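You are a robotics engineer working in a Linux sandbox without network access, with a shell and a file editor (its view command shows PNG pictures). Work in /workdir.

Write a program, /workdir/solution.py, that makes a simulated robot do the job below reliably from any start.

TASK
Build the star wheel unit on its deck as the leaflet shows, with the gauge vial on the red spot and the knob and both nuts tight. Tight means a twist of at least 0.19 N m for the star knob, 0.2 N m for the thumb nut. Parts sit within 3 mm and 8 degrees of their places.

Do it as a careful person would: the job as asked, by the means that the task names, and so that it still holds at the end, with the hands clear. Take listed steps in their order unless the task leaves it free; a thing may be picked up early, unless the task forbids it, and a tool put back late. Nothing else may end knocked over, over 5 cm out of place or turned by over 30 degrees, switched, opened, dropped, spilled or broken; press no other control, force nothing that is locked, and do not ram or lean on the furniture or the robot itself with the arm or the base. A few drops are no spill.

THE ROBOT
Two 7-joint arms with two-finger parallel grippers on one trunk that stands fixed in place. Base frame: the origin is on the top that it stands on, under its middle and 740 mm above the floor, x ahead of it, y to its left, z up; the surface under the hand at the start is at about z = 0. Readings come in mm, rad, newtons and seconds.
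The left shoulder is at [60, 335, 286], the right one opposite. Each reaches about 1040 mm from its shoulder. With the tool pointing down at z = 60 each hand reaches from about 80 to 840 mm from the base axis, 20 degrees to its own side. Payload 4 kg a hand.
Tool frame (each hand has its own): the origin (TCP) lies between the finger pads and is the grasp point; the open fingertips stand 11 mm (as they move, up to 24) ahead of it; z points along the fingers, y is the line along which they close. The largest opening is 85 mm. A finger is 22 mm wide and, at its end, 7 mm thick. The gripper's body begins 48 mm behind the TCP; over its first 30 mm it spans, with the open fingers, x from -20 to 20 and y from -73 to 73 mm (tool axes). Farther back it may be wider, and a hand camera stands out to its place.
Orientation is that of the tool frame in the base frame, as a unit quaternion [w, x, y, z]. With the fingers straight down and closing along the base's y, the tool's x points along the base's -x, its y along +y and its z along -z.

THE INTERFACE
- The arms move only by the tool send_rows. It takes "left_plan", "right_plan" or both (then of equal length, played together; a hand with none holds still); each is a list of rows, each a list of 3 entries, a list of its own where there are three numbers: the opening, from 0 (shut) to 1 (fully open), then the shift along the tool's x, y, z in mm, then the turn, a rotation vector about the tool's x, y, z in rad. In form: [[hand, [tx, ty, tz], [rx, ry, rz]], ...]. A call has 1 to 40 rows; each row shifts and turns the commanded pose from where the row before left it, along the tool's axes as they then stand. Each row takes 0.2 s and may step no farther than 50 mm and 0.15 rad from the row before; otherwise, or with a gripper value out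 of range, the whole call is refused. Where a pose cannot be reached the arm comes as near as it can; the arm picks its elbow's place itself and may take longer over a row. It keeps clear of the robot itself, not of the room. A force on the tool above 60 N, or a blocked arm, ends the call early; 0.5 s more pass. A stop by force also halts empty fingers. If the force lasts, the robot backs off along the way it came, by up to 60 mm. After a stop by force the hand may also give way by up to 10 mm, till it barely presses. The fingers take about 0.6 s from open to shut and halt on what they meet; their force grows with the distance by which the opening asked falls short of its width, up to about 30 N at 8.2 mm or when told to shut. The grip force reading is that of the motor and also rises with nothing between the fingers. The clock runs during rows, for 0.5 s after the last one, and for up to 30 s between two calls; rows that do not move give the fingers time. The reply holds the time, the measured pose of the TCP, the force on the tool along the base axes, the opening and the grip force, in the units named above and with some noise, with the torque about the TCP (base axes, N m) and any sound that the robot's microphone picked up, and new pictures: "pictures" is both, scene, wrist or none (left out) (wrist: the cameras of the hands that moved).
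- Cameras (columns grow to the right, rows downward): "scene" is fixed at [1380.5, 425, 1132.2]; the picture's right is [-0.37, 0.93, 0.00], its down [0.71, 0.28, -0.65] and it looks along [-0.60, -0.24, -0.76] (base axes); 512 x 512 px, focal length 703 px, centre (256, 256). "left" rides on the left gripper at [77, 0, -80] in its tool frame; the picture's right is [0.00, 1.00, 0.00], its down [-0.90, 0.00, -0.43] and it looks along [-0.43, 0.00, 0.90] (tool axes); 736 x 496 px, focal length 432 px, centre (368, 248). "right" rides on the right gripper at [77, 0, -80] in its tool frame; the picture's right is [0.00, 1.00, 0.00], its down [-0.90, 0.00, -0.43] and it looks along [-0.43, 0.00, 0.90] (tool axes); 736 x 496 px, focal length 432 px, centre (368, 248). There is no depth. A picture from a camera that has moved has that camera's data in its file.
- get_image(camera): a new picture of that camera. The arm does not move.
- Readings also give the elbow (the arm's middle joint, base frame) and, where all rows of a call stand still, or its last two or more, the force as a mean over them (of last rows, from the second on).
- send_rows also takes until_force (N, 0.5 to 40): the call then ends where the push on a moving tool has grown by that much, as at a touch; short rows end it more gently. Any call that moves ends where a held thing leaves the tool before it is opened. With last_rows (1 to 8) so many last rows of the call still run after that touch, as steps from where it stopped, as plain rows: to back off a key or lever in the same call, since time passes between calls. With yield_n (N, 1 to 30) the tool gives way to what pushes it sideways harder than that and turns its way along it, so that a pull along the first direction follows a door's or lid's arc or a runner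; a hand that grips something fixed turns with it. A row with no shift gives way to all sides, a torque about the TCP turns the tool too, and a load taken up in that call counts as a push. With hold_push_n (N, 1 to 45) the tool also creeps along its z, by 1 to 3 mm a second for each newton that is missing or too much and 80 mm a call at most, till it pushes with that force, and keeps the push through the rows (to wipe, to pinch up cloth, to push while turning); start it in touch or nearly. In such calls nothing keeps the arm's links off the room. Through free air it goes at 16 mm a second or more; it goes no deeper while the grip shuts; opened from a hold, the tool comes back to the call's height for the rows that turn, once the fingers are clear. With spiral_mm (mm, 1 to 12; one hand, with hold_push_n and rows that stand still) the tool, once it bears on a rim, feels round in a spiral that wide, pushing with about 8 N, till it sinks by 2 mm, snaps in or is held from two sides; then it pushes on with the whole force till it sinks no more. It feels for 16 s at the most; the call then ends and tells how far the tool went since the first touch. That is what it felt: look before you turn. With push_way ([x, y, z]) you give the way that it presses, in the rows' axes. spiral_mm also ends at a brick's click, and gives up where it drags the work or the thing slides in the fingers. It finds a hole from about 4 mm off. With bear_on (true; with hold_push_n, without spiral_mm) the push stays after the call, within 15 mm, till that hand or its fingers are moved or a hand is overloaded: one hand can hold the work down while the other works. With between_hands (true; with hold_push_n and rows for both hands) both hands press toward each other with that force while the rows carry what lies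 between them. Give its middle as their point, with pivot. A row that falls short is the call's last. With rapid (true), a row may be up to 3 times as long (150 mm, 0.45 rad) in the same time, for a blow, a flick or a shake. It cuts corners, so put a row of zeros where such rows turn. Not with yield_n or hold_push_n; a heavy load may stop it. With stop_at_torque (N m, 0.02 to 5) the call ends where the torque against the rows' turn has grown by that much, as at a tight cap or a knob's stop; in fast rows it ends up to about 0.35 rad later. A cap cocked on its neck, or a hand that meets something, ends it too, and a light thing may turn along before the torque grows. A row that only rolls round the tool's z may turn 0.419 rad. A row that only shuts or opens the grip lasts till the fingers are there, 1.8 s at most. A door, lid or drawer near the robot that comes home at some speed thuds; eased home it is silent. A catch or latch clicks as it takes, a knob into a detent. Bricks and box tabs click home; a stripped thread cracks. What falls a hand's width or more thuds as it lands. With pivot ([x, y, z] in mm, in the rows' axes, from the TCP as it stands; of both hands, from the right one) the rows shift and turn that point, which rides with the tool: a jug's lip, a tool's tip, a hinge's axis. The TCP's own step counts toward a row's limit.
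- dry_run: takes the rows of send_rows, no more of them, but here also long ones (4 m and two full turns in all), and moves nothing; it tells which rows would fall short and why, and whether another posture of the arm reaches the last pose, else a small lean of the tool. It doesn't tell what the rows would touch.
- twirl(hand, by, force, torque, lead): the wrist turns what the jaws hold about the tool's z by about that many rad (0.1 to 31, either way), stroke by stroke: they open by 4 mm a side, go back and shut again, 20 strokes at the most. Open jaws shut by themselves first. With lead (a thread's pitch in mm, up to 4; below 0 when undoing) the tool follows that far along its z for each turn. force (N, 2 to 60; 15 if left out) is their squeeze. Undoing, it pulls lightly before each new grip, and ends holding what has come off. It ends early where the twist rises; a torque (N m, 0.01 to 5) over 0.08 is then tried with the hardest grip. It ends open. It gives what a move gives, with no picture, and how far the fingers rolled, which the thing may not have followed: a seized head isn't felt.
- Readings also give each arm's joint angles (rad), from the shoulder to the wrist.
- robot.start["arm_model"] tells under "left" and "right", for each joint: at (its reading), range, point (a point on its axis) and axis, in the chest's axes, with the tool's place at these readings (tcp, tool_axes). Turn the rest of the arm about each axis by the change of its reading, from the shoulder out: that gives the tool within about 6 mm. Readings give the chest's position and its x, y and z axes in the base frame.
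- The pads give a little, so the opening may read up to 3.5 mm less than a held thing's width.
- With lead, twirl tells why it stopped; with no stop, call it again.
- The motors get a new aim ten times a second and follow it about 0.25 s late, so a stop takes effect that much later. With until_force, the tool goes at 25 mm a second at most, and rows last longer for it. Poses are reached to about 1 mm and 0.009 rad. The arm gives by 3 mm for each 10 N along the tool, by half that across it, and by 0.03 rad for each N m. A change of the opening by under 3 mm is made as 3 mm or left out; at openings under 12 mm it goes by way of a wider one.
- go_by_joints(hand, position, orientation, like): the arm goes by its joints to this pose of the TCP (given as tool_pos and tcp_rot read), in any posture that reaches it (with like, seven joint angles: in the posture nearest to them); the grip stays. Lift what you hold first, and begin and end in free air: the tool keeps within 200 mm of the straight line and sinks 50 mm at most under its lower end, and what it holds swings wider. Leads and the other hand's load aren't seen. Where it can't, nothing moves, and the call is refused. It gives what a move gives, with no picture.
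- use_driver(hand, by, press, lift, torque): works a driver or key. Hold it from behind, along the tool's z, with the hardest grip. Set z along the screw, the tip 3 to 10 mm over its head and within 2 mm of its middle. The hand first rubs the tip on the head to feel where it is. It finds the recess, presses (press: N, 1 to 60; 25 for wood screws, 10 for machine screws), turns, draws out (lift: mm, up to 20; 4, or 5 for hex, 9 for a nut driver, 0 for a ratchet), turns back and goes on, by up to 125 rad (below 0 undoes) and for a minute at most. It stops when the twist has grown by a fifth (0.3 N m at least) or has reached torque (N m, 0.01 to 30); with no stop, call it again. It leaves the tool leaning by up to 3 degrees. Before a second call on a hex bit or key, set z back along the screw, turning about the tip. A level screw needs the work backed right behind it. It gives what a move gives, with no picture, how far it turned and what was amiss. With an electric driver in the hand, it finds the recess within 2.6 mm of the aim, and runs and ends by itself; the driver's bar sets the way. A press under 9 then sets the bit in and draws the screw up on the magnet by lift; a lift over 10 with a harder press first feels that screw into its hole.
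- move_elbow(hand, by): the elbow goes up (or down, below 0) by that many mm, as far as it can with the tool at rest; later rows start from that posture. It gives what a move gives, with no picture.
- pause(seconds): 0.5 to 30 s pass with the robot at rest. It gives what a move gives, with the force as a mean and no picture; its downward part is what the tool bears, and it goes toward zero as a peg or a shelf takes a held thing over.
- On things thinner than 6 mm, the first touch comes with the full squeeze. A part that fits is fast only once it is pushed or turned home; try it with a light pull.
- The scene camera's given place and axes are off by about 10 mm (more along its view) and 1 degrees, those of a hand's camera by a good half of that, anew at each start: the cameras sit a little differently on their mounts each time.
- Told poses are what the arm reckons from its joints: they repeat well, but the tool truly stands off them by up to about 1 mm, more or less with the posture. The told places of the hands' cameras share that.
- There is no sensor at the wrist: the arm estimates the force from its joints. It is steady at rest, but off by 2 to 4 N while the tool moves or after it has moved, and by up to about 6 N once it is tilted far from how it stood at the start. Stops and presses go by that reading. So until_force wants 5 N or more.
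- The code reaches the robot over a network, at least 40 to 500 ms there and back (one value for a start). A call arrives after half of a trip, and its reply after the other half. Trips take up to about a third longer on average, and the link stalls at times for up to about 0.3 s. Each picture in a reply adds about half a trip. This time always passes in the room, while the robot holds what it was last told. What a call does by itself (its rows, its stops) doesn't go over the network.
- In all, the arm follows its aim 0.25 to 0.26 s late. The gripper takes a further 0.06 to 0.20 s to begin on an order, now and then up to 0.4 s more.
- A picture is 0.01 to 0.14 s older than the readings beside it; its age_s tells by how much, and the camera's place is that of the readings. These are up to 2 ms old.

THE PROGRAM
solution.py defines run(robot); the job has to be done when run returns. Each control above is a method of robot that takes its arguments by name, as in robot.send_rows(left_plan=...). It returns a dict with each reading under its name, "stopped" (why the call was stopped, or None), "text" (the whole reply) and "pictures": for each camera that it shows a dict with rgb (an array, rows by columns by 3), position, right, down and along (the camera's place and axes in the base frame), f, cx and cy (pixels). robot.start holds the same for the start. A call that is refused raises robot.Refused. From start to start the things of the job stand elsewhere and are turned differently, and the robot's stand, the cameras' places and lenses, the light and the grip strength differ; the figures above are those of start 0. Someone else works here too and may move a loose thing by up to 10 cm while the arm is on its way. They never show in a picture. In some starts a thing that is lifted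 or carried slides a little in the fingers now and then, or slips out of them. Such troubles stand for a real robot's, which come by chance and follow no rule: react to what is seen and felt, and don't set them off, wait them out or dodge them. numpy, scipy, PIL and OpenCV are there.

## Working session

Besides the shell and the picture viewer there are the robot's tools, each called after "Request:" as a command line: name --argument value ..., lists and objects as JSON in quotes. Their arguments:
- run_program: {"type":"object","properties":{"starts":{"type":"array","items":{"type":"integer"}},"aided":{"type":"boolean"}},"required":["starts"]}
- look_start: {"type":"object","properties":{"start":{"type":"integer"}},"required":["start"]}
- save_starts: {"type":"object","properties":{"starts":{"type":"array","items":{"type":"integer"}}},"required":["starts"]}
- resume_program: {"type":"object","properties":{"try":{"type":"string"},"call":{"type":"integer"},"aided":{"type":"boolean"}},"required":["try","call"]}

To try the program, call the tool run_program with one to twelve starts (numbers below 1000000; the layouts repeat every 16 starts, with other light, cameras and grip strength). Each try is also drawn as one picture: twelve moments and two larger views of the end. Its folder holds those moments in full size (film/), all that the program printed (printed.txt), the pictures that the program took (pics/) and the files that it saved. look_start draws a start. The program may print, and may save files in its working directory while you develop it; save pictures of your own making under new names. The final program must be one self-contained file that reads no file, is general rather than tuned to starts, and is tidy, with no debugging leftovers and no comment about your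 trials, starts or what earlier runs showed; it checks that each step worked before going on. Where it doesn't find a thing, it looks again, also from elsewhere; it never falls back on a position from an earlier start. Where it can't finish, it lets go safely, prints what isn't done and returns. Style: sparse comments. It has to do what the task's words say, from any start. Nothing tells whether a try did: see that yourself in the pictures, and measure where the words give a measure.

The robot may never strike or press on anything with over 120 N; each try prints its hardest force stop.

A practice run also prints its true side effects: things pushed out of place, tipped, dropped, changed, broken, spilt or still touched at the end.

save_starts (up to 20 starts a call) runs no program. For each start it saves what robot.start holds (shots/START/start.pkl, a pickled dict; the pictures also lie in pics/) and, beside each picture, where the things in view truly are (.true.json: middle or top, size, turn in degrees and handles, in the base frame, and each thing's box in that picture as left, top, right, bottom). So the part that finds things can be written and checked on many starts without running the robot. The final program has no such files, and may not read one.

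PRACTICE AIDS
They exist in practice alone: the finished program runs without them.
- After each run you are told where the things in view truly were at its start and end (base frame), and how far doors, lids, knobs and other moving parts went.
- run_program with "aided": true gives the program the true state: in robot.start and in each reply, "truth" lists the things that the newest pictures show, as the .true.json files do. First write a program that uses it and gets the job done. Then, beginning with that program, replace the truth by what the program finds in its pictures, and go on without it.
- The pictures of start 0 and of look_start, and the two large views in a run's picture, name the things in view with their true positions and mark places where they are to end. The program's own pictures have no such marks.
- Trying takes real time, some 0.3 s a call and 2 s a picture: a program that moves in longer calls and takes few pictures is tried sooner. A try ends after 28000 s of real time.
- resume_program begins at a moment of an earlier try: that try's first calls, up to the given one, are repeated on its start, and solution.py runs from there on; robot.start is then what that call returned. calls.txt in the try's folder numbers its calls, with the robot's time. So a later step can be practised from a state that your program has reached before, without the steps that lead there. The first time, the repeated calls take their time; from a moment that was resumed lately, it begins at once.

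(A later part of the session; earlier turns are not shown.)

```bash
cd /workdir; ls; wc -l src/* dev/*; cat dev/build.sh; cat src/a_base.py
```

```text
dev
pics
runs
shots
solution.py
src
start0
  233 src/a_base.py
  263 src/b_view.py
  210 src/c_parts.py
  357 src/d_arm.py
  104 src/e_job.py
   13 dev/ba0.py
   57 dev/ba1.py
    2 dev/build.sh
   36 dev/head0.py
   43 dev/head1.py
   22 dev/lib.py
   66 dev/meas.py
   18 dev/meas2.py
   13 dev/sc.py
   11 dev/t1.py
   17 dev/t2.py
   12 dev/t3.py
   10 dev/t_deck.py
   36 dev/t_dims.py
   17 dev/t_find.py
   21 dev/t_hover.py
   31 dev/t_plan.py
   59 dev/v0.py
    4 dev/x8.npy
   31 dev/x_a.py
   77 dev/x_b.py
   84 dev/x_c.py
   42 dev/x_collect.py
   25 dev/x_d.py
 1914 total
#!/bin/bash
cd /workdir; cat src/[a-z]_*.py "$@" > solution.py
"""Builds the star wheel unit on its deck, in the order of the leaflet.

Lengths are in mm and angles in rad. Poses are 4 x 4 matrices in the base frame.
"""
from dataclasses import dataclass, field

import cv2
import numpy as np
from scipy.optimize import least_squares
from scipy.spatial.transform import Rotation

PI = np.pi
UP = np.array([0.0, 0.0, 1.0])


class Trouble(Exception):
    """A step that could not be done."""


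# ---------------------------------------------------------------- geometry

def wrap(angle, period=2 * PI):
    return (angle + period / 2) % period - period / 2


def rot_z(angle):
    c, s = np.cos(angle), np.sin(angle)
    return np.array([[c, -s, 0], [s, c, 0], [0, 0, 1.0]])


def rot_y(angle):
    c, s = np.cos(angle), np.sin(angle)
    return np.array([[c, 0, s], [0, 1.0, 0], [-s, 0, c]])


def frame(position=(0, 0, 0), rotation=np.eye(3)):
    pose = np.eye(4)
    pose[:3, :3], pose[:3, 3] = rotation, position
    return pose


def flat(x=0.0, y=0.0, z=0.0, yaw=0.0):
    return frame((x, y, z), rot_z(yaw))


def twist(six):
    return frame(six[:3], Rotation.from_rotvec(six[3:]).as_matrix())


def inverse(pose):
    return frame(-pose[:3, 3] @ pose[:3, :3], pose[:3, :3].T)


def apply(pose, points):
    return np.asarray(points, float) @ pose[:3, :3].T + pose[:3, 3]


def shifted(pose, by):
    return frame(pose[:3, 3] + by, pose[:3, :3])


def yaw_of(pose):
    return np.arctan2(pose[1, 0] - pose[0, 1], pose[0, 0] + pose[1, 1])


def lean_of(pose):
    return np.arccos(np.clip(pose[2, 2], -1, 1))


def apart(a, b):
    return np.hypot(*(a[:2, 3] - b[:2, 3]))


def aim(heading, tilt):
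    """Tool axes with the camera toward heading and the fingers leaning that way by tilt."""
    return rot_z(heading) @ rot_y(-tilt) @ np.diag([1.0, -1.0, -1.0])


def heading_and_tilt(pose):
    heading = np.arctan2(pose[0, 1], -pose[1, 1])
    return heading, np.arctan2(pose[:3, 2] @ rot_z(heading)[:, 0], -pose[2, 2])


def polar(radius, angle):
    return np.stack([radius * np.cos(angle), radius * np.sin(angle)], -1)


# ---------------------------------------------------------------- the parts

def arc(radius, start=0.0, end=2 * PI, count=48, centre=(0, 0), sign=1):
    """A piece of outline, as rows of x, y and the outward normal."""
    angles = start + (np.arange(count) + 0.5) / count * (end - start)
    return np.c_[polar(radius, angles) + centre, polar(sign, angles)]


def segment(a, b, count):
    a, b = np.array(a, float), np.array(b, float)
    normal = (b - a)[::-1] * (1, -1) / np.linalg.norm(b - a)
    return np.c_[a + np.linspace(0.08, 0.92, count)[:, None] * (b - a), np.tile(normal, (count, 1))]


def rectangle(x0, x1, y0, y1, count):
    corners = [(x0, y0), (x1, y0), (x1, y1), (x0, y1)]
    return np.vstack([segment(corners[i - 1], corners[i], count) for i in range(4)])


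def star_outline():
    pieces = []
    for a in np.arange(8) * PI / 4:
        pieces += [arc(66, a + 0.27, a + PI / 4 - 0.27, 5),
                   arc(15.65, a + PI - 1.45, a + PI + 1.45, 11, polar(64, a), -1)]
    return np.vstack(pieces)


def guide_outline():
    return np.vstack([arc(120, -0.93, 0.93, 44), arc(79.7, -0.92, 0.92, 32, sign=-1),
                      segment(polar(120, 0.979), polar(80, 0.979), 8),
                      segment(polar(80, -0.979), polar(120, -0.979), 8)])


def knob_outline():
    angles = np.arange(70) * 2 * PI / 70
    points = polar(20.7 + 1.9 * np.cos(7 * angles), angles)
    normals = (np.roll(points, -1, 0) - np.roll(points, 1, 0))[:, ::-1] * (1, -1)
    return np.c_[points, normals / np.linalg.norm(normals, axis=1, keepdims=True)]


# The deck's frame lies on its top at the shaft, with x toward the red spot.
DECK_TOP = 12.0
SPOT = np.array([64.0, 0.0])
STUDS = polar(104.0, np.radians([44.0, -44.0]))
SHAFT_TOP, STUD_TOP = 88.0, 46.0
DECK_BOX = (-84.4, 134.1, -124.2, 124.2)
DECK_EDGES = rectangle(*DECK_BOX, 30)
SPOT_EDGES = arc(15.25, count=60, centre=SPOT)
LABEL_EDGES = rectangle(-82.1, -65.85, 25.0, 95.05, 10)

# The leaflet's frame lies at the middle of its foot, with x toward the deck.
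LEAFLET_HALF, LEAFLET_RUN, LEAFLET_TOP, LEAFLET_DEPTH = 212.0, 154.0, 265.0, 195.0


@dataclass(eq=False)
class Kind:
    name: str
    height: float
    layers: list        # (top outline, bottom, top, how much wider below), the most telling one first
    holes: list         # outlines in the top face
    solids: list        # upright cylinders (x, y, radius, bottom, top)
    face: np.ndarray    # points on the top of the first layer
    width: float        # between the fingers
    grip_z: float       # height of the fingertips
    grip_x: float = 0
    hue: str = "grey"
    period: float = 0   # turn that repeats the outline; 0 for a round part
    pitch: float = 0    # of its thread


def circle(radius):
    return arc(radius, count=16)[:, :2]


def ring_kind(name, radius, bore, height, grip_z, hue="grey"):
    return Kind(name, height, [(arc(radius - 0.2), 0.7, height, 0.1)], [arc(bore + 0.05, count=24, sign=-1)],
                [(0, 0, radius, 0, height)], circle((radius + bore + 1) / 2), 2 * radius, grip_z, hue=hue)


def wheel_kind(name, hue):
    teeth = [(*polar(55, a), 12.5, 0, 10) for a in (np.arange(8) + 0.5) * PI / 4]
    return Kind(name, 22, [(star_outline(), 0, 10, 0), (arc(21.85), 10, 22, 0.1)],
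                [rectangle(-8.3, 8.3, -8.3, 8.3, 6) * (1, 1, -1, -1)],
                [(0, 0, 49, 0, 10), (0, 0, 22, 10, 22), *teeth], circle(41), 44, 12, hue=hue, period=PI / 4)


COLLAR = ring_kind("bronze collar", 21, 10.75, 10, 1.8, "yellow")
SPACER = ring_kind("black spacer", 19, 10.75, 14, 2.5)
DISC = ring_kind("clamp disc", 21, 5.25, 10, 1.8)
SLEEVE = ring_kind("steel sleeve", 10, 5.25, 22, 6)
WHITE = wheel_kind("white star wheel", "grey")
BLUE = wheel_kind("blue star wheel", "blue")
GUIDE = Kind("curved guide", 12, [(guide_outline(), 0, 12, 0)],
             [arc(5.1, count=16, centre=stud, sign=-1) for stud in STUDS],
             [(*polar(100, a), 21, 0, 12) for a in np.linspace(-0.85, 0.85, 13)],
             arc(100, -0.65, 0.65, 16)[:, :2], 40.5, 2, grip_x=99.6, hue="green", period=2 * PI)
NUT = Kind("thumb nut", 26, [(arc(11.35), 14.5, 26, 1.1), (arc(8, count=24), 0.3, 14, 0)], [],
           [(0, 0, 12.5, 14, 26), (0, 0, 8, 0, 14)], circle(6), 24.5, 13, pitch=1.25)
KNOB = Kind("star knob", 28, [(knob_outline(), 15, 28, 0.7), (arc(10, count=24), 0.3, 14, 0)], [],
            [(0, 0, 23, 14, 28), (0, 0, 11, 0, 14)], circle(11), 45, 13, period=2 * PI / 7, pitch=1.5)
VIAL = Kind("red gauge vial", 77, [(arc(9.5, count=32), 65, 77, 0.4), (arc(15), 0.3, 57, 0)], [],
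            [(0, 0, 15, 0, 60), (0, 0, 10, 60, 77)], circle(5), 20, 65, hue="red")
STOCK = {BLUE: 1, WHITE: 1, GUIDE: 1, VIAL: 1, COLLAR: 1, KNOB: 1, DISC: 1, SPACER: 1, SLEEVE: 2, NUT: 2}


@dataclass(eq=False)
class Part:
    kind: Kind
    pose: np.ndarray
    score: float = 0
    fitted: bool = False

    @property
    def grip_point(self):
        return apply(self.pose, (self.kind.grip_x, 0, 0))

    def cylinders(self):
        solids = np.array(self.kind.solids, float)
        base = apply(self.pose, np.c_[solids[:, :2], np.zeros(len(solids))])
        return np.c_[base[:, :2], solids[:, 2], solids[:, 3:] + base[:, 2:]]


# ---------------------------------------------------------------- the hand's shape

def tip_ahead(opening):
    """How far the fingertips stand ahead of the TCP."""
    return np.sqrt(57.15 ** 2 - (opening / 2 - 5) ** 2) - 32.5


def hand_spheres(opening):
    """Rows of x, y, z and radius in the tool's frame; the first 24 are the pads."""
    tip, half = tip_ahead(opening), opening / 2
    pad = [(x, half + 3.5, tip - back, 3.5) for x in (-7.5, 0, 7.5) for back in (3.5, 13, 24, 35)]
    finger = [(0, half + 6.5, tip - back, 6.5) for back in (18, 27, 36)]
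    finger += [(x, half + out, tip - 51, 9) for x in (-7, 7) for out in (3, 14, 26)]
    for k in (0.33, 0.66, 1):
        z = tip - 53 + k * (-29 - tip)
        finger += [(0, half + 26 + k * (36 - half), z, 10)]
        finger += [(x, half + 3 + k * (10 - half), z, 7) for x in (-12, 12)]
    body = [(x, y, -60, 10) for x in (-8, 8) for y in (-12, 0, 12)]
    body += [(0, -22, -84, 22), (0, 22, -84, 22), (0, 0, -128, 42), (0, 0, -170, 42), (0, 0, -215, 45),
             (0, 0, -260, 48), (0, 0, -310, 55), (82, 0, -103, 24), (50, 0, -120, 12), (62, -24, -160, 27),
             (62, 24, -160, 27), (-44, 0, -98, 19), (-44, 0, -115, 19)]
    mirror = (1, -1, 1, 1)
    return np.vstack([pad, np.multiply(pad, mirror), finger, np.multiply(finger, mirror), body])
```

```bash
cd /workdir; cat src/b_view.py
```

```text
# ---------------------------------------------------------------- pictures

def camera_pose(picture):
    u, _, v = np.linalg.svd(np.array([picture["right"], picture["down"], picture["along"]]).T)
    return frame(picture["position"], u @ v)


def sample(image, pixels):
    shape = pixels.shape[:-1]
    grid = pixels.reshape(shape[0], -1, 2).astype(np.float32)
    values = cv2.remap(image, grid, None, cv2.INTER_LINEAR, borderMode=cv2.BORDER_REPLICATE)
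    return values.reshape(shape + image.shape[2:])


class View:
    def __init__(self, picture, fix=np.eye(4), mount=None, opening=85.0):
        self.image = cv2.GaussianBlur(np.asarray(picture["rgb"], np.float32), (0, 0), 0.6)
        self.f = picture["f"]
        self.centre = np.array([picture["cx"], picture["cy"]]) - 0.5
        self.told = camera_pose(picture)
        self.pose = self.told @ fix
        self.tool = None if mount is None else self.told @ inverse(mount)
        self.opening = opening
        self.open = np.ones(self.image.shape[:2], np.uint8)
        self.unmask()
        self.grey = np.maximum(np.median(self.image[::4, ::4][self.open[::4, ::4] > 0], 0), 5)

    @property
    def eye(self):
        return self.pose[:3, 3]

    def unmask(self):
        """Marks all as open to view but the border and the fingers."""
        self.open[:] = 0
        self.fields = {}
        self.open[3:-3, 3:-3] = 1
        if self.tool is not None:
            tip, half = tip_ahead(self.opening), self.opening / 2
            for side in (-1, 1):
                for wide, inner, outer, front, back in ((11, 0, 7, 2, 44), (8, 5, 13, 10, 49), (17, -10, 36, 40, 64)):
                    box = [(x, side * (half + y), tip - z) for x in (-wide, wide)
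                           for y in (inner, outer) for z in (front, back)]
                    self.hide(apply(self.tool, box), 4)

    def hide(self, points, border=0):
        ahead = (points - self.eye) @ self.pose[:3, 2]
        points = points + np.clip(25 - ahead, 0, None)[:, None] * self.pose[:3, 2]
        hull = cv2.convexHull(self.project(points).round().astype(np.int32))
        cv2.fillConvexPoly(self.open, hull, 0)
        self.fields = {}
        if border:
            cv2.polylines(self.open, [hull], True, 0, 2 * border)

    def project(self, points, pose=None):
        pose = self.pose if pose is None else pose
        local = (points - pose[:3, 3]) @ pose[:3, :3]
        return local[..., :2] / np.maximum(local[..., 2:], 1) * self.f + self.centre

    def on_plane(self, pixels, z):
        rays = np.c_[(np.atleast_2d(pixels) - self.centre) / self.f, np.ones(np.size(pixels) // 2)]
        rays = rays @ self.pose[:3, :3].T
        return self.eye + rays * (z - self.eye[2]) / np.minimum(rays[:, 2:], -1e-3)

    def shows(self, pixels):
        rows, columns = self.open.shape
        return self.open[np.clip(pixels[..., 1], 0, rows - 1).round().astype(int),
                         np.clip(pixels[..., 0], 0, columns - 1).round().astype(int)] > 0

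    def shrink_for(self, point, size):
        """How many times to shrink the picture for pixels of about that size at point."""
        return max(1, round(size * self.f / np.linalg.norm(point - self.eye)))

    def directions(self, shrink):
        if shrink not in self.fields:
            image, valid = (cv2.resize(layer, None, fx=1 / shrink, fy=1 / shrink, interpolation=cv2.INTER_AREA)
                            for layer in (self.image, self.open))
            self.fields[shrink] = direction_field(image, valid)
        return self.fields[shrink]

    def plan(self, pose, half, step):
        """The picture as laid onto the x-y plane of pose, and where it is valid."""
        count = int(half / step)
        to_camera = inverse(self.pose) @ pose @ flat(-count * step, -count * step)
        lens = np.array([[self.f, 0, self.centre[0]], [0, self.f, self.centre[1]], [0, 0, 1]])
        warp = lens @ (to_camera[:3, [0, 1, 3]] * (step, step, 1))
        size, flags = (2 * count + 1,) * 2, cv2.WARP_INVERSE_MAP
        image = self.image
        shrink = step * self.f / max(np.linalg.norm(pose[:3, 3] - self.eye), 50)
        if shrink > 1.4:
            image = cv2.GaussianBlur(image, (0, 0), 0.4 * shrink)
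        image = cv2.warpPerspective(image, warp, size, flags=flags | cv2.INTER_LINEAR, borderMode=cv2.BORDER_REPLICATE)
        valid = cv2.warpPerspective(self.open, warp, size, flags=flags | cv2.INTER_NEAREST)
        index = np.arange(size[0])
        valid[warp[2, 0] * index + warp[2, 1] * index[:, None] + warp[2, 2] < 20] = 0
        return image, valid


def direction_field(image, valid):
    """The edges' directions as doubled angles, of length near 1 at any clear edge."""
    image = cv2.GaussianBlur(np.sqrt(image + 10), (0, 0), 0.6)
    gx, gy = cv2.Sobel(image, -1, 1, 0), cv2.Sobel(image, -1, 0, 1)
    total = np.ones((1, 3), np.float32)
    xx, yy, xy = (cv2.transform(a * b, total) for a, b in ((gx, gx), (gy, gy), (gx, gy)))
    grain = np.median((xx + yy)[valid > 0]) if valid.any() else 1.0
    scale = valid / (xx + yy + np.clip(4 * grain, 0.4, 3.0))
    return ((xx - yy) * scale).astype(np.float32), (2 * xy * scale).astype(np.float32)


def match_outline(directions, outline, step, yaws):
    """For each place in a plan, the best agreement with the outline and the yaw that gives it."""
    best = np.full(directions[0].shape, -1, np.float32)
    best_yaw = np.zeros_like(best)
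    half = int(np.hypot(*outline[:, :2].T).max() / step) + 2
    for yaw in yaws:
        turn = rot_z(yaw)[:2, :2]
        cells = (outline[:, :2] @ turn.T / step).round().astype(int) + half
        angles = 2 * (np.arctan2(outline[:, 3], outline[:, 2]) + yaw)
        score = 0
        for part, weights in zip(directions, (np.cos(angles), np.sin(angles))):
            kernel = np.zeros((2 * half + 1,) * 2, np.float32)
            np.add.at(kernel, (cells[:, 1], cells[:, 0]), weights / len(outline))
            score = score + cv2.filter2D(part, -1, kernel, borderType=cv2.BORDER_CONSTANT)
        best_yaw[score > best] = yaw
        best = np.maximum(best, score)
    return best, best_yaw


def best_matches(view, plane, half, step, outline, yaws, count=1, least=0.0, spacing=8):
    """Poses in the plane where the picture shows the outline, the best first, with their scores."""
    margin = np.hypot(*outline[:, :2].T).max()
    image, valid = view.plan(plane, half + margin, step)
    if not valid.any():
        return []
    left, top, columns, rows = cv2.boundingRect(valid)
    shown = np.s_[top:top + rows, left:left + columns]
    score, yaw = np.zeros((2, *valid.shape), np.float32)
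    score[shown], yaw[shown] = match_outline(direction_field(image[shown], valid[shown]), outline, step, yaws)
    middle, inner = len(score) // 2, int(half / step)
    window = (slice(middle - inner, middle + inner + 1),) * 2
    score, yaw = score[window].copy(), yaw[window]
    found = []
    while len(found) < count and score.max() > least:
        row, column = np.unravel_index(score.argmax(), score.shape)
        place = flat((column - inner) * step, (row - inner) * step, 0, float(yaw[row, column]))
        found.append((plane @ place, float(score.max())))
        cv2.circle(score, (int(column), int(row)), int(spacing / step), -1, -1)
    return found


def level_edges(outline, z):
    """Rows of a point and the edge's direction there."""
    zero = np.zeros(len(outline))
    return np.c_[outline[:, :2], zero + z, -outline[:, 3], outline[:, 2], zero]


def find_edges(view, pose, edges, reach):
    """Where the picture has an edge across each model edge: pixels, normals and weights."""
    points = apply(pose, edges[:, :3])
    pixels = view.project(points)
    along = view.project(points + edges[:, 3:] @ pose[:3, :3].T * 0.1) - pixels
    along /= np.linalg.norm(along, axis=1, keepdims=True) + 1e-9
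    across = along[:, ::-1] * (1, -1)
    steps = np.arange(-reach - 1.5, reach + 1.51, 0.25)
    line = pixels[:, None] + steps[:, None] * across[:, None]
    profile = np.sqrt(sum(sample(view.image, line + k * along[:, None]) for k in (-1, 0, 1)) / 3 + 10)
    slope = np.linalg.norm(profile[:, 6:] - profile[:, :-6], axis=2)
    steps = steps[3:-3]
    peaks = (slope >= np.roll(slope, 1, 1)) & (slope >= np.roll(slope, -1, 1)) & (np.abs(steps) <= reach)
    rated = slope * peaks * (1 - 0.5 * (steps / reach) ** 2)
    index = rated.argmax(1)
    strength = (slope * peaks)[np.arange(len(edges)), index]
    near = np.clip(slope - 0.7 * strength[:, None], 0, None) * (np.abs(steps - steps[index, None]) < 0.8)
    found = pixels + across * ((near * steps).sum(1) / (near.sum(1) + 1e-9))[:, None]
    seen = view.shows(pixels) & view.shows(found)
    return found, across, seen * np.clip((strength - 0.15) / 0.5, 0, 1), seen


def blobs(mask, least_area):
    count, labels, stats, centres = cv2.connectedComponentsWithStats(mask.astype(np.uint8))
    return [(centres[i], stats[i, cv2.CC_STAT_AREA]) for i in range(1, count) if stats[i, cv2.CC_STAT_AREA] >= least_area]


def redness(colours):
    return (colours[..., 0] - colours[..., 1:].max(-1)) / (colours.max(-1) + 0.2)


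# ---------------------------------------------------------------- deck, leaflet and cameras

def find_deck(view, near=None):
    """The deck's pose from its red spot and its outline, with a score."""
    best = None, 0.0
    outline = DECK_EDGES - (*SPOT, 0, 0)
    for pixel, area in blobs((redness(view.image / view.grey) > 0.18) & (view.open > 0), 40):
        spot = view.on_plane(pixel, DECK_TOP)[0]
        size = area * (np.linalg.norm(spot - view.eye) / view.f) ** 2
        if not 250 < size < 1200 or near is not None and np.linalg.norm(spot - apply(near, (*SPOT, 0))) > 50:
            continue
        yaws = np.arange(0, 2 * PI, 0.02) if near is None else yaw_of(near) + np.arange(-0.06, 0.061, 0.01)
        for pose, score in best_matches(view, flat(*spot), 6, 3.0, outline, yaws):
            if score > best[1]:
                best = flat(*spot, yaw_of(pose)) @ flat(*-SPOT), score
    return best


def find_leaflet(views, deck):
    """The leaflet's pose from the outline of its bright, leaning face, with a score."""
    across, up = np.linspace(-0.95, 0.95, 24) * LEAFLET_HALF, np.linspace(0.03, 0.97, 14)
    slope = np.array([-LEAFLET_RUN, 0, LEAFLET_TOP])
    rim = np.vstack([np.c_[0 * across, across, 0 * across]] +
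                    [up[:, None] * slope + (0, side * LEAFLET_HALF, 0) for side in (-1, 1)])
    inward = np.vstack([np.tile(slope / np.linalg.norm(slope), (24, 1))] +
                       [np.tile((0, -side, 0), (14, 1)) for side in (-1, 1)])
    best = None, 0.0
    for view in views:
        light = cv2.GaussianBlur(np.log(view.image.mean(2) + 10), (0, 0), 1.0)
        places = np.mgrid[-380:-90:4, -300:301:6, 0:1].reshape(3, -1).T
        for yaw in np.arange(-0.15, 0.151, 0.025):
            inner, outer = (view.project(apply(deck, places[:, None] + (rim + k * inward) @ rot_z(yaw).T - DECK_TOP * UP))
                            for k in (5, -5))
            step = np.clip(sample(light, inner) - sample(light, outer), -0.2, 0.35) * view.shows(outer) * view.shows(inner)
            score = step.mean(1) / 0.35
            if score.max() > best[1]:
                best = deck @ flat(*places[score.argmax(), :2], -DECK_TOP, yaw), score.max()
    return best


def calibrate(views, sightings):
    """The camera's true seat on its hand and the deck's pose, from views of the deck."""
    edges = np.vstack([level_edges(DECK_EDGES, -0.95), level_edges(SPOT_EDGES, 0), level_edges(LABEL_EDGES, 0)])
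    corners = np.array([(*SPOT, 0), (0, 60, 0), (0, -60, 0)])
    first = sightings[0][1]

    def unpack(x):
        return twist(x[:6] * (1, 1, 1, 0.005, 0.005, 0.005)), first @ flat(*x[6:9], x[9] * 0.005)

    def solve(errors, x):
        def total(x):
            priors = np.r_[x[:6] / 15, (unpack(x)[1][2, 3] - DECK_TOP) / 1.5]
            return np.r_[errors(*unpack(x)), priors]
        return least_squares(total, x, loss="soft_l1", f_scale=0.4).x

    marks = [(view, view.project(apply(pose, corners))) for view, pose in sightings]
    x = solve(lambda fix, deck: np.concatenate([
        ((view.project(apply(deck, corners), view.told @ fix) - pixels) * ((1,), (0.3,), (0.3,))).ravel()
        for view, pixels in marks]), np.zeros(10))
    for reach in (7, 4, 2.5, 2):
        fix, deck = unpack(x)
        found = []
        for view in views:
            view.pose = view.told @ fix
            view.unmask()
            found.append((view, *find_edges(view, deck, edges, reach)))

        def errors(fix, deck):
            points = apply(deck, edges[:, :3])
            return np.concatenate([((view.project(points, view.told @ fix) - pixels) * across).sum(1) * weight
                                   for view, pixels, across, weight, _ in found])
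        x = solve(errors, x)
    clear = np.concatenate([item[3] for item in found]) > 0.5
    agreeing = np.abs(errors(*unpack(x))[clear]) < 0.8
    return *unpack(x), agreeing.sum() / max(sum(item[4].sum() for item in found), 300)
```

```bash
cd /workdir; cat src/c_parts.py
```

```text
# ---------------------------------------------------------------- finding the parts

ON_BENCH = (4, 4, 0.05, 0.0005, 0.0005, 0.08)


def hidden_by(cylinders, points, eye):
    """Whether the upright cylinders stand between each point and the eye."""
    rays = eye - points
    rays /= np.linalg.norm(rays, axis=1, keepdims=True)
    x, y, z = (points[:, None] + rays[:, None] * np.arange(2.0, 110, 3)[:, None]).T[..., None]
    cx, cy, radius, bottom, top = np.array(cylinders, float).T
    return (((x - cx) ** 2 + (y - cy) ** 2 < radius ** 2) & (z > bottom) & (z < top)).any((0, 2))


def hole_edges(kind):
    return np.vstack([level_edges(hole, kind.height - 0.6) for hole in kind.holes] or [np.zeros((0, 6))])


def visible_edges(kind, pose, eye):
    """The edges of a part that can be seen from eye, in the part's frame."""
    eye = apply(inverse(pose), eye)
    rows = [hole_edges(kind)]
    for outline, bottom, top, flare in kind.layers:
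        facing = ((eye[:2] - outline[:, :2]) * outline[:, 2:]).sum(1) > 0
        wide = np.c_[outline[:, :2] + flare * outline[:, 2:], outline[:, 2:]]
        rows += [level_edges(outline[facing | (eye[2] > top)], top),
                 level_edges(wide[facing | (eye[2] < bottom)][::2], bottom)]
        radii = np.hypot(*wide[:, :2].T)
        if np.ptp(radii) < 0.01 and np.hypot(*eye[:2]) > 2 * radii[0]:
            for side in (-1, 1):
                angle = np.arctan2(eye[1], eye[0]) + side * np.arccos(radii[0] / np.hypot(*eye[:2]))
                rows.append([(*polar(radii[0], angle), z, 0, 0, 1) for z in np.arange(bottom + 2, top - 1, 2.5)])
    edges = np.vstack(rows)
    return edges[~hidden_by(np.array(kind.solids) + (0, 0, -2, 0.8, -0.8), edges[:, :3], eye)]


def edge_agreement(view, poses, edges, shrink=1):
    """For each of many poses, how well the edges follow those of the picture, shrunk so many times."""
    cosine, sine = view.directions(shrink)
    pixels, ahead = (view.project(points @ poses[:, :3, :3].transpose(0, 2, 1) + poses[:, None, :3, 3])
                     for points in (edges[:, :3], edges[:, :3] + 0.1 * edges[:, 3:]))
    angles = 2 * np.arctan2(*(ahead - pixels).T[::-1]).T
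    pixels = (pixels + 0.5) / shrink - 0.5
    return -(sample(cosine, pixels) * np.cos(angles) + sample(sine, pixels) * np.sin(angles)).mean(1)


def fit_part(views, kind, pose, spread=ON_BENCH, axes=None, reaches=(2.5, 1.5, 1.0), blockers=(), edges=None):
    """Draws the part's edges onto those in the pictures; gives the pose and the share of edges that agree.

    The pose may change by about spread (three shifts, three turns) along the frame axes.
    """
    axes = pose if axes is None else axes
    local, x = inverse(axes) @ pose, np.zeros(6)

    def moved(x):
        return axes @ twist(x * spread) @ local

    def misses(x):
        now = moved(x)
        return np.concatenate([((view.project(apply(now, points)) - pixels) * across).sum(1) / blur
                               for view, points, pixels, across, blur in found])

    for reach in reaches:
        found, weights, count, now = [], [], 0, moved(x)
        for view in views:
            shown = visible_edges(kind, now, view.eye) if edges is None else edges
            if len(blockers) and len(shown):
                shown = shown[~hidden_by(blockers, apply(now, shown[:, :3]), view.eye)]
            if len(shown):
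                scale = view.f / np.linalg.norm(apply(now, (kind.grip_x, 0, kind.height)) - view.eye)
                pixels, across, weight, seen = find_edges(view, now, shown, max(2, reach * scale))
                found.append((view, shown[:, :3], pixels, across, max(1, 0.4 * scale)))
                weights.append(weight)
                count += seen.sum()
        if count < 15:
            return pose, 0.0
        weights = np.concatenate(weights)
        x = least_squares(lambda x: np.r_[misses(x) * weights, 0.6 * x], x, loss="cauchy", f_scale=0.5, max_nfev=12).x
    return moved(x), weights[np.abs(misses(x)) < 0.75].sum() / count


def hue_at(view, kind, pose):
    pixels = view.project(apply(pose, np.c_[kind.face, np.full(len(kind.face), kind.layers[0][2])]))
    pixels = pixels[view.shows(pixels)]
    if len(pixels) < 3:
        return None
    colour = np.median(sample(view.image, pixels[None])[0], 0) / view.grey
    red, green, blue = colour / (colour.max() + 0.15)
    tints = {"red": red - max(green, blue) - 0.1, "green": green - max(red, blue), "blue": blue - max(red, green),
             "yellow": min(red, green) - blue, "grey": 0.11}
    return max(tints, key=tints.get)


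def turn_to_holes(views, kind, pose):
    """Settles the turn that the outline of a wheel or of the guide leaves open, by its holes."""
    if kind not in (WHITE, BLUE, GUIDE):
        return pose
    turns = np.linspace(-0.15, 0.15, 61) if kind is GUIDE else (0, PI / 4)
    poses = np.array([pose @ flat(yaw=turn) for turn in turns])
    return poses[np.argmax(sum(edge_agreement(view, poses, hole_edges(kind), view.shrink_for(pose[:3, 3], 0.7))
                               for view in views))]


def sightings(view, kind, centre, half, count=6):
    """Where within half of centre one picture seems to show an upright part of this kind, with scores."""
    if kind is VIAL:
        found = []
        shifts = np.mgrid[-16:16.1:1.0, -16:16.1:1.0, 0:1].reshape(3, -1).T
        for pixel, _ in blobs((redness(view.image / view.grey) > 0.25) & (view.open > 0), 150):
            guess = flat(*view.on_plane(pixel, centre[2] + 45)[0, :2], centre[2])
            if np.abs(guess[:2, 3] - centre[:2]).max() < half + 16:
                poses = np.array([shifted(guess, shift) for shift in shifts])
                scores = edge_agreement(view, poses, visible_edges(kind, guess, view.eye), view.shrink_for(guess[:3, 3], 0.7))
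                found.append((poses[scores.argmax()], scores.max()))
        return found
    outline, _, top, _ = kind.layers[0]
    size = np.hypot(*outline[:, :2].T).max()
    step = 1.0 if size < 30 else 2.0 if size < 100 else 3.0
    if top == kind.height:
        outline = np.vstack([outline, *kind.holes])
    yaws = np.linspace(0, kind.period, 1 + int(kind.period * min(size, 85) / step / 1.4), endpoint=False)
    found = best_matches(view, flat(*centre[:2], centre[2] + top), half, step, outline - (kind.grip_x, 0, 0, 0), yaws, count, 0.2)
    found = [(pose @ flat(-kind.grip_x, 0, -top), score) for pose, score in found]
    return [(pose, score) for pose, score in found if hue_at(view, kind, pose) == kind.hue]


def in_sight(view, kind, pose):
    """The share of the part's top outline that lies open to view."""
    outline, _, top, _ = kind.layers[0]
    return view.shows(view.project(apply(pose, level_edges(outline, top)[:, :3]))).mean()


def rated(views, kind, pose):
    """The part fitted to the pictures, with a score from its outline and its holes that is near 1 at best."""
    pose, _ = fit_part(views, kind, pose, reaches=(2.5,))
    pose, share = fit_part(views, kind, turn_to_holes(views, kind, pose))
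    outline, _, top, _ = kind.layers[0]
    agreements = []
    for edges in (level_edges(outline, top), hole_edges(kind)):
        seen = [(view, edges[view.shows(view.project(apply(pose, edges[:, :3])))]) for view in views if len(edges)]
        seen = [edge_agreement(view, pose[None], shown, view.shrink_for(pose[:3, 3], 0.7))[0]
                for view, shown in seen if len(shown) > 7]
        agreements += [np.mean(seen)] if seen else []
    return Part(kind, pose, (2 * min(agreements, default=0) + share) / 3)


def find_parts(views, kind, centre, half, exposed=0.7, guesses=()):
    """Upright parts of one kind that the pictures agree on, the surest first."""
    seen = sorted((item for view in views for item in sightings(view, kind, centre, half)), key=lambda item: -item[1])
    parts = []
    for pose in [*guesses, *(pose for pose, score in seen[:12] if score > 0.6 * seen[0][1])]:
        point = apply(pose, (kind.grip_x, 0, 0))
        good = [view for view in views if in_sight(view, kind, pose) > exposed]
        if good and not any(np.linalg.norm(point - part.grip_point) < (6 if part.score > 0.6 else 1.5) for part in parts):
            parts.append(rated(good, kind, pose))
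    distinct = []
    for part in sorted(parts, key=lambda part: -part.score):
        if all(np.linalg.norm(part.grip_point - other.grip_point) > kind.width - 2 for other in distinct):
            distinct.append(part)
    return distinct


def hide_cylinders(view, cylinders, pose=np.eye(4)):
    for x, y, radius, bottom, top in cylinders:
        rim = arc(radius + 2.5, count=12, centre=(x, y))
        view.hide(apply(pose, np.vstack([level_edges(rim, z)[:, :3] for z in (bottom, top)])))


class Hold:
    """A part between the fingers, followed by the edges that it showed when it was gripped."""

    def __init__(self, view, part):
        self.part, self.kind = part, part.kind
        aside = apply(inverse(view.tool), part.grip_point)[1]
        pose, _ = fit_part([view], self.kind, shifted(part.pose, -aside * view.tool[:3, 1] * (1, 1, 0)))
        edges = visible_edges(self.kind, pose, view.eye)
        pixels, _, weight, _ = find_edges(view, pose, edges, 2.5)
        points = apply(pose, edges[:, :3])
        depth = (points - view.eye) @ view.pose[:3, 2:3]
        points += ((pixels - view.project(points)) * depth / view.f) @ view.pose[:3, :2].T
        self.edges = np.c_[apply(inverse(pose), points), edges[:, 3:]][weight > 0.6]
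        self.pose = self.first = inverse(view.tool) @ pose
        pads = apply(pose, (self.kind.grip_x, 0, (self.kind.grip_z + self.kind.height) / 2))
        self.pads = inverse(pose) @ frame(pads, rot_z(heading_and_tilt(view.tool)[0]))

    def update(self, view, blockers=()):
        """Finds how the part lies in the fingers now, and gives the share of its edges that agree."""
        def fitted(pose, spread, reaches):
            spread = (spread, 0.3, spread, 0.005, 0.015 * spread, 0.015 * spread * (self.kind.period > 0))
            return fit_part([view], self.kind, pose, spread, pose @ self.pads, reaches, blockers, self.edges)

        before = view.tool @ self.pose
        pose, share = fitted(before, 0.25, (0.6, 0.6))
        if share < 0.85 and len(self.edges) > 15:
            axes = before @ self.pads
            slides = np.mgrid[-9:9.1:1.0, -13:4.1:1.0, -0.42:0.43:0.03].reshape(3, -1).T
            poses = np.tile(np.eye(4), (len(slides), 1, 1))
            poses[:, [0, 2], 3] = slides[:, :2]
            poses[:, :3, :3] = Rotation.from_rotvec(slides[:, 2:] * (0, 1, 0)).as_matrix()
            poses = axes @ poses @ inverse(self.pads)
            scores = edge_agreement(view, poses, self.edges[::1 + len(self.edges) // 120], 3)
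            scores -= 0.002 * np.linalg.norm(slides * (1, 1, 30), axis=1)
            for start in (before, poses[scores.argmax()]):
                other, other_share = fitted(start, 2.0, (1.5, 1.0, 0.6))
                if other_share > share + 0.08:
                    pose, share = other, other_share
        if share > 0.4:
            self.pose = inverse(view.tool) @ pose
        return share
```

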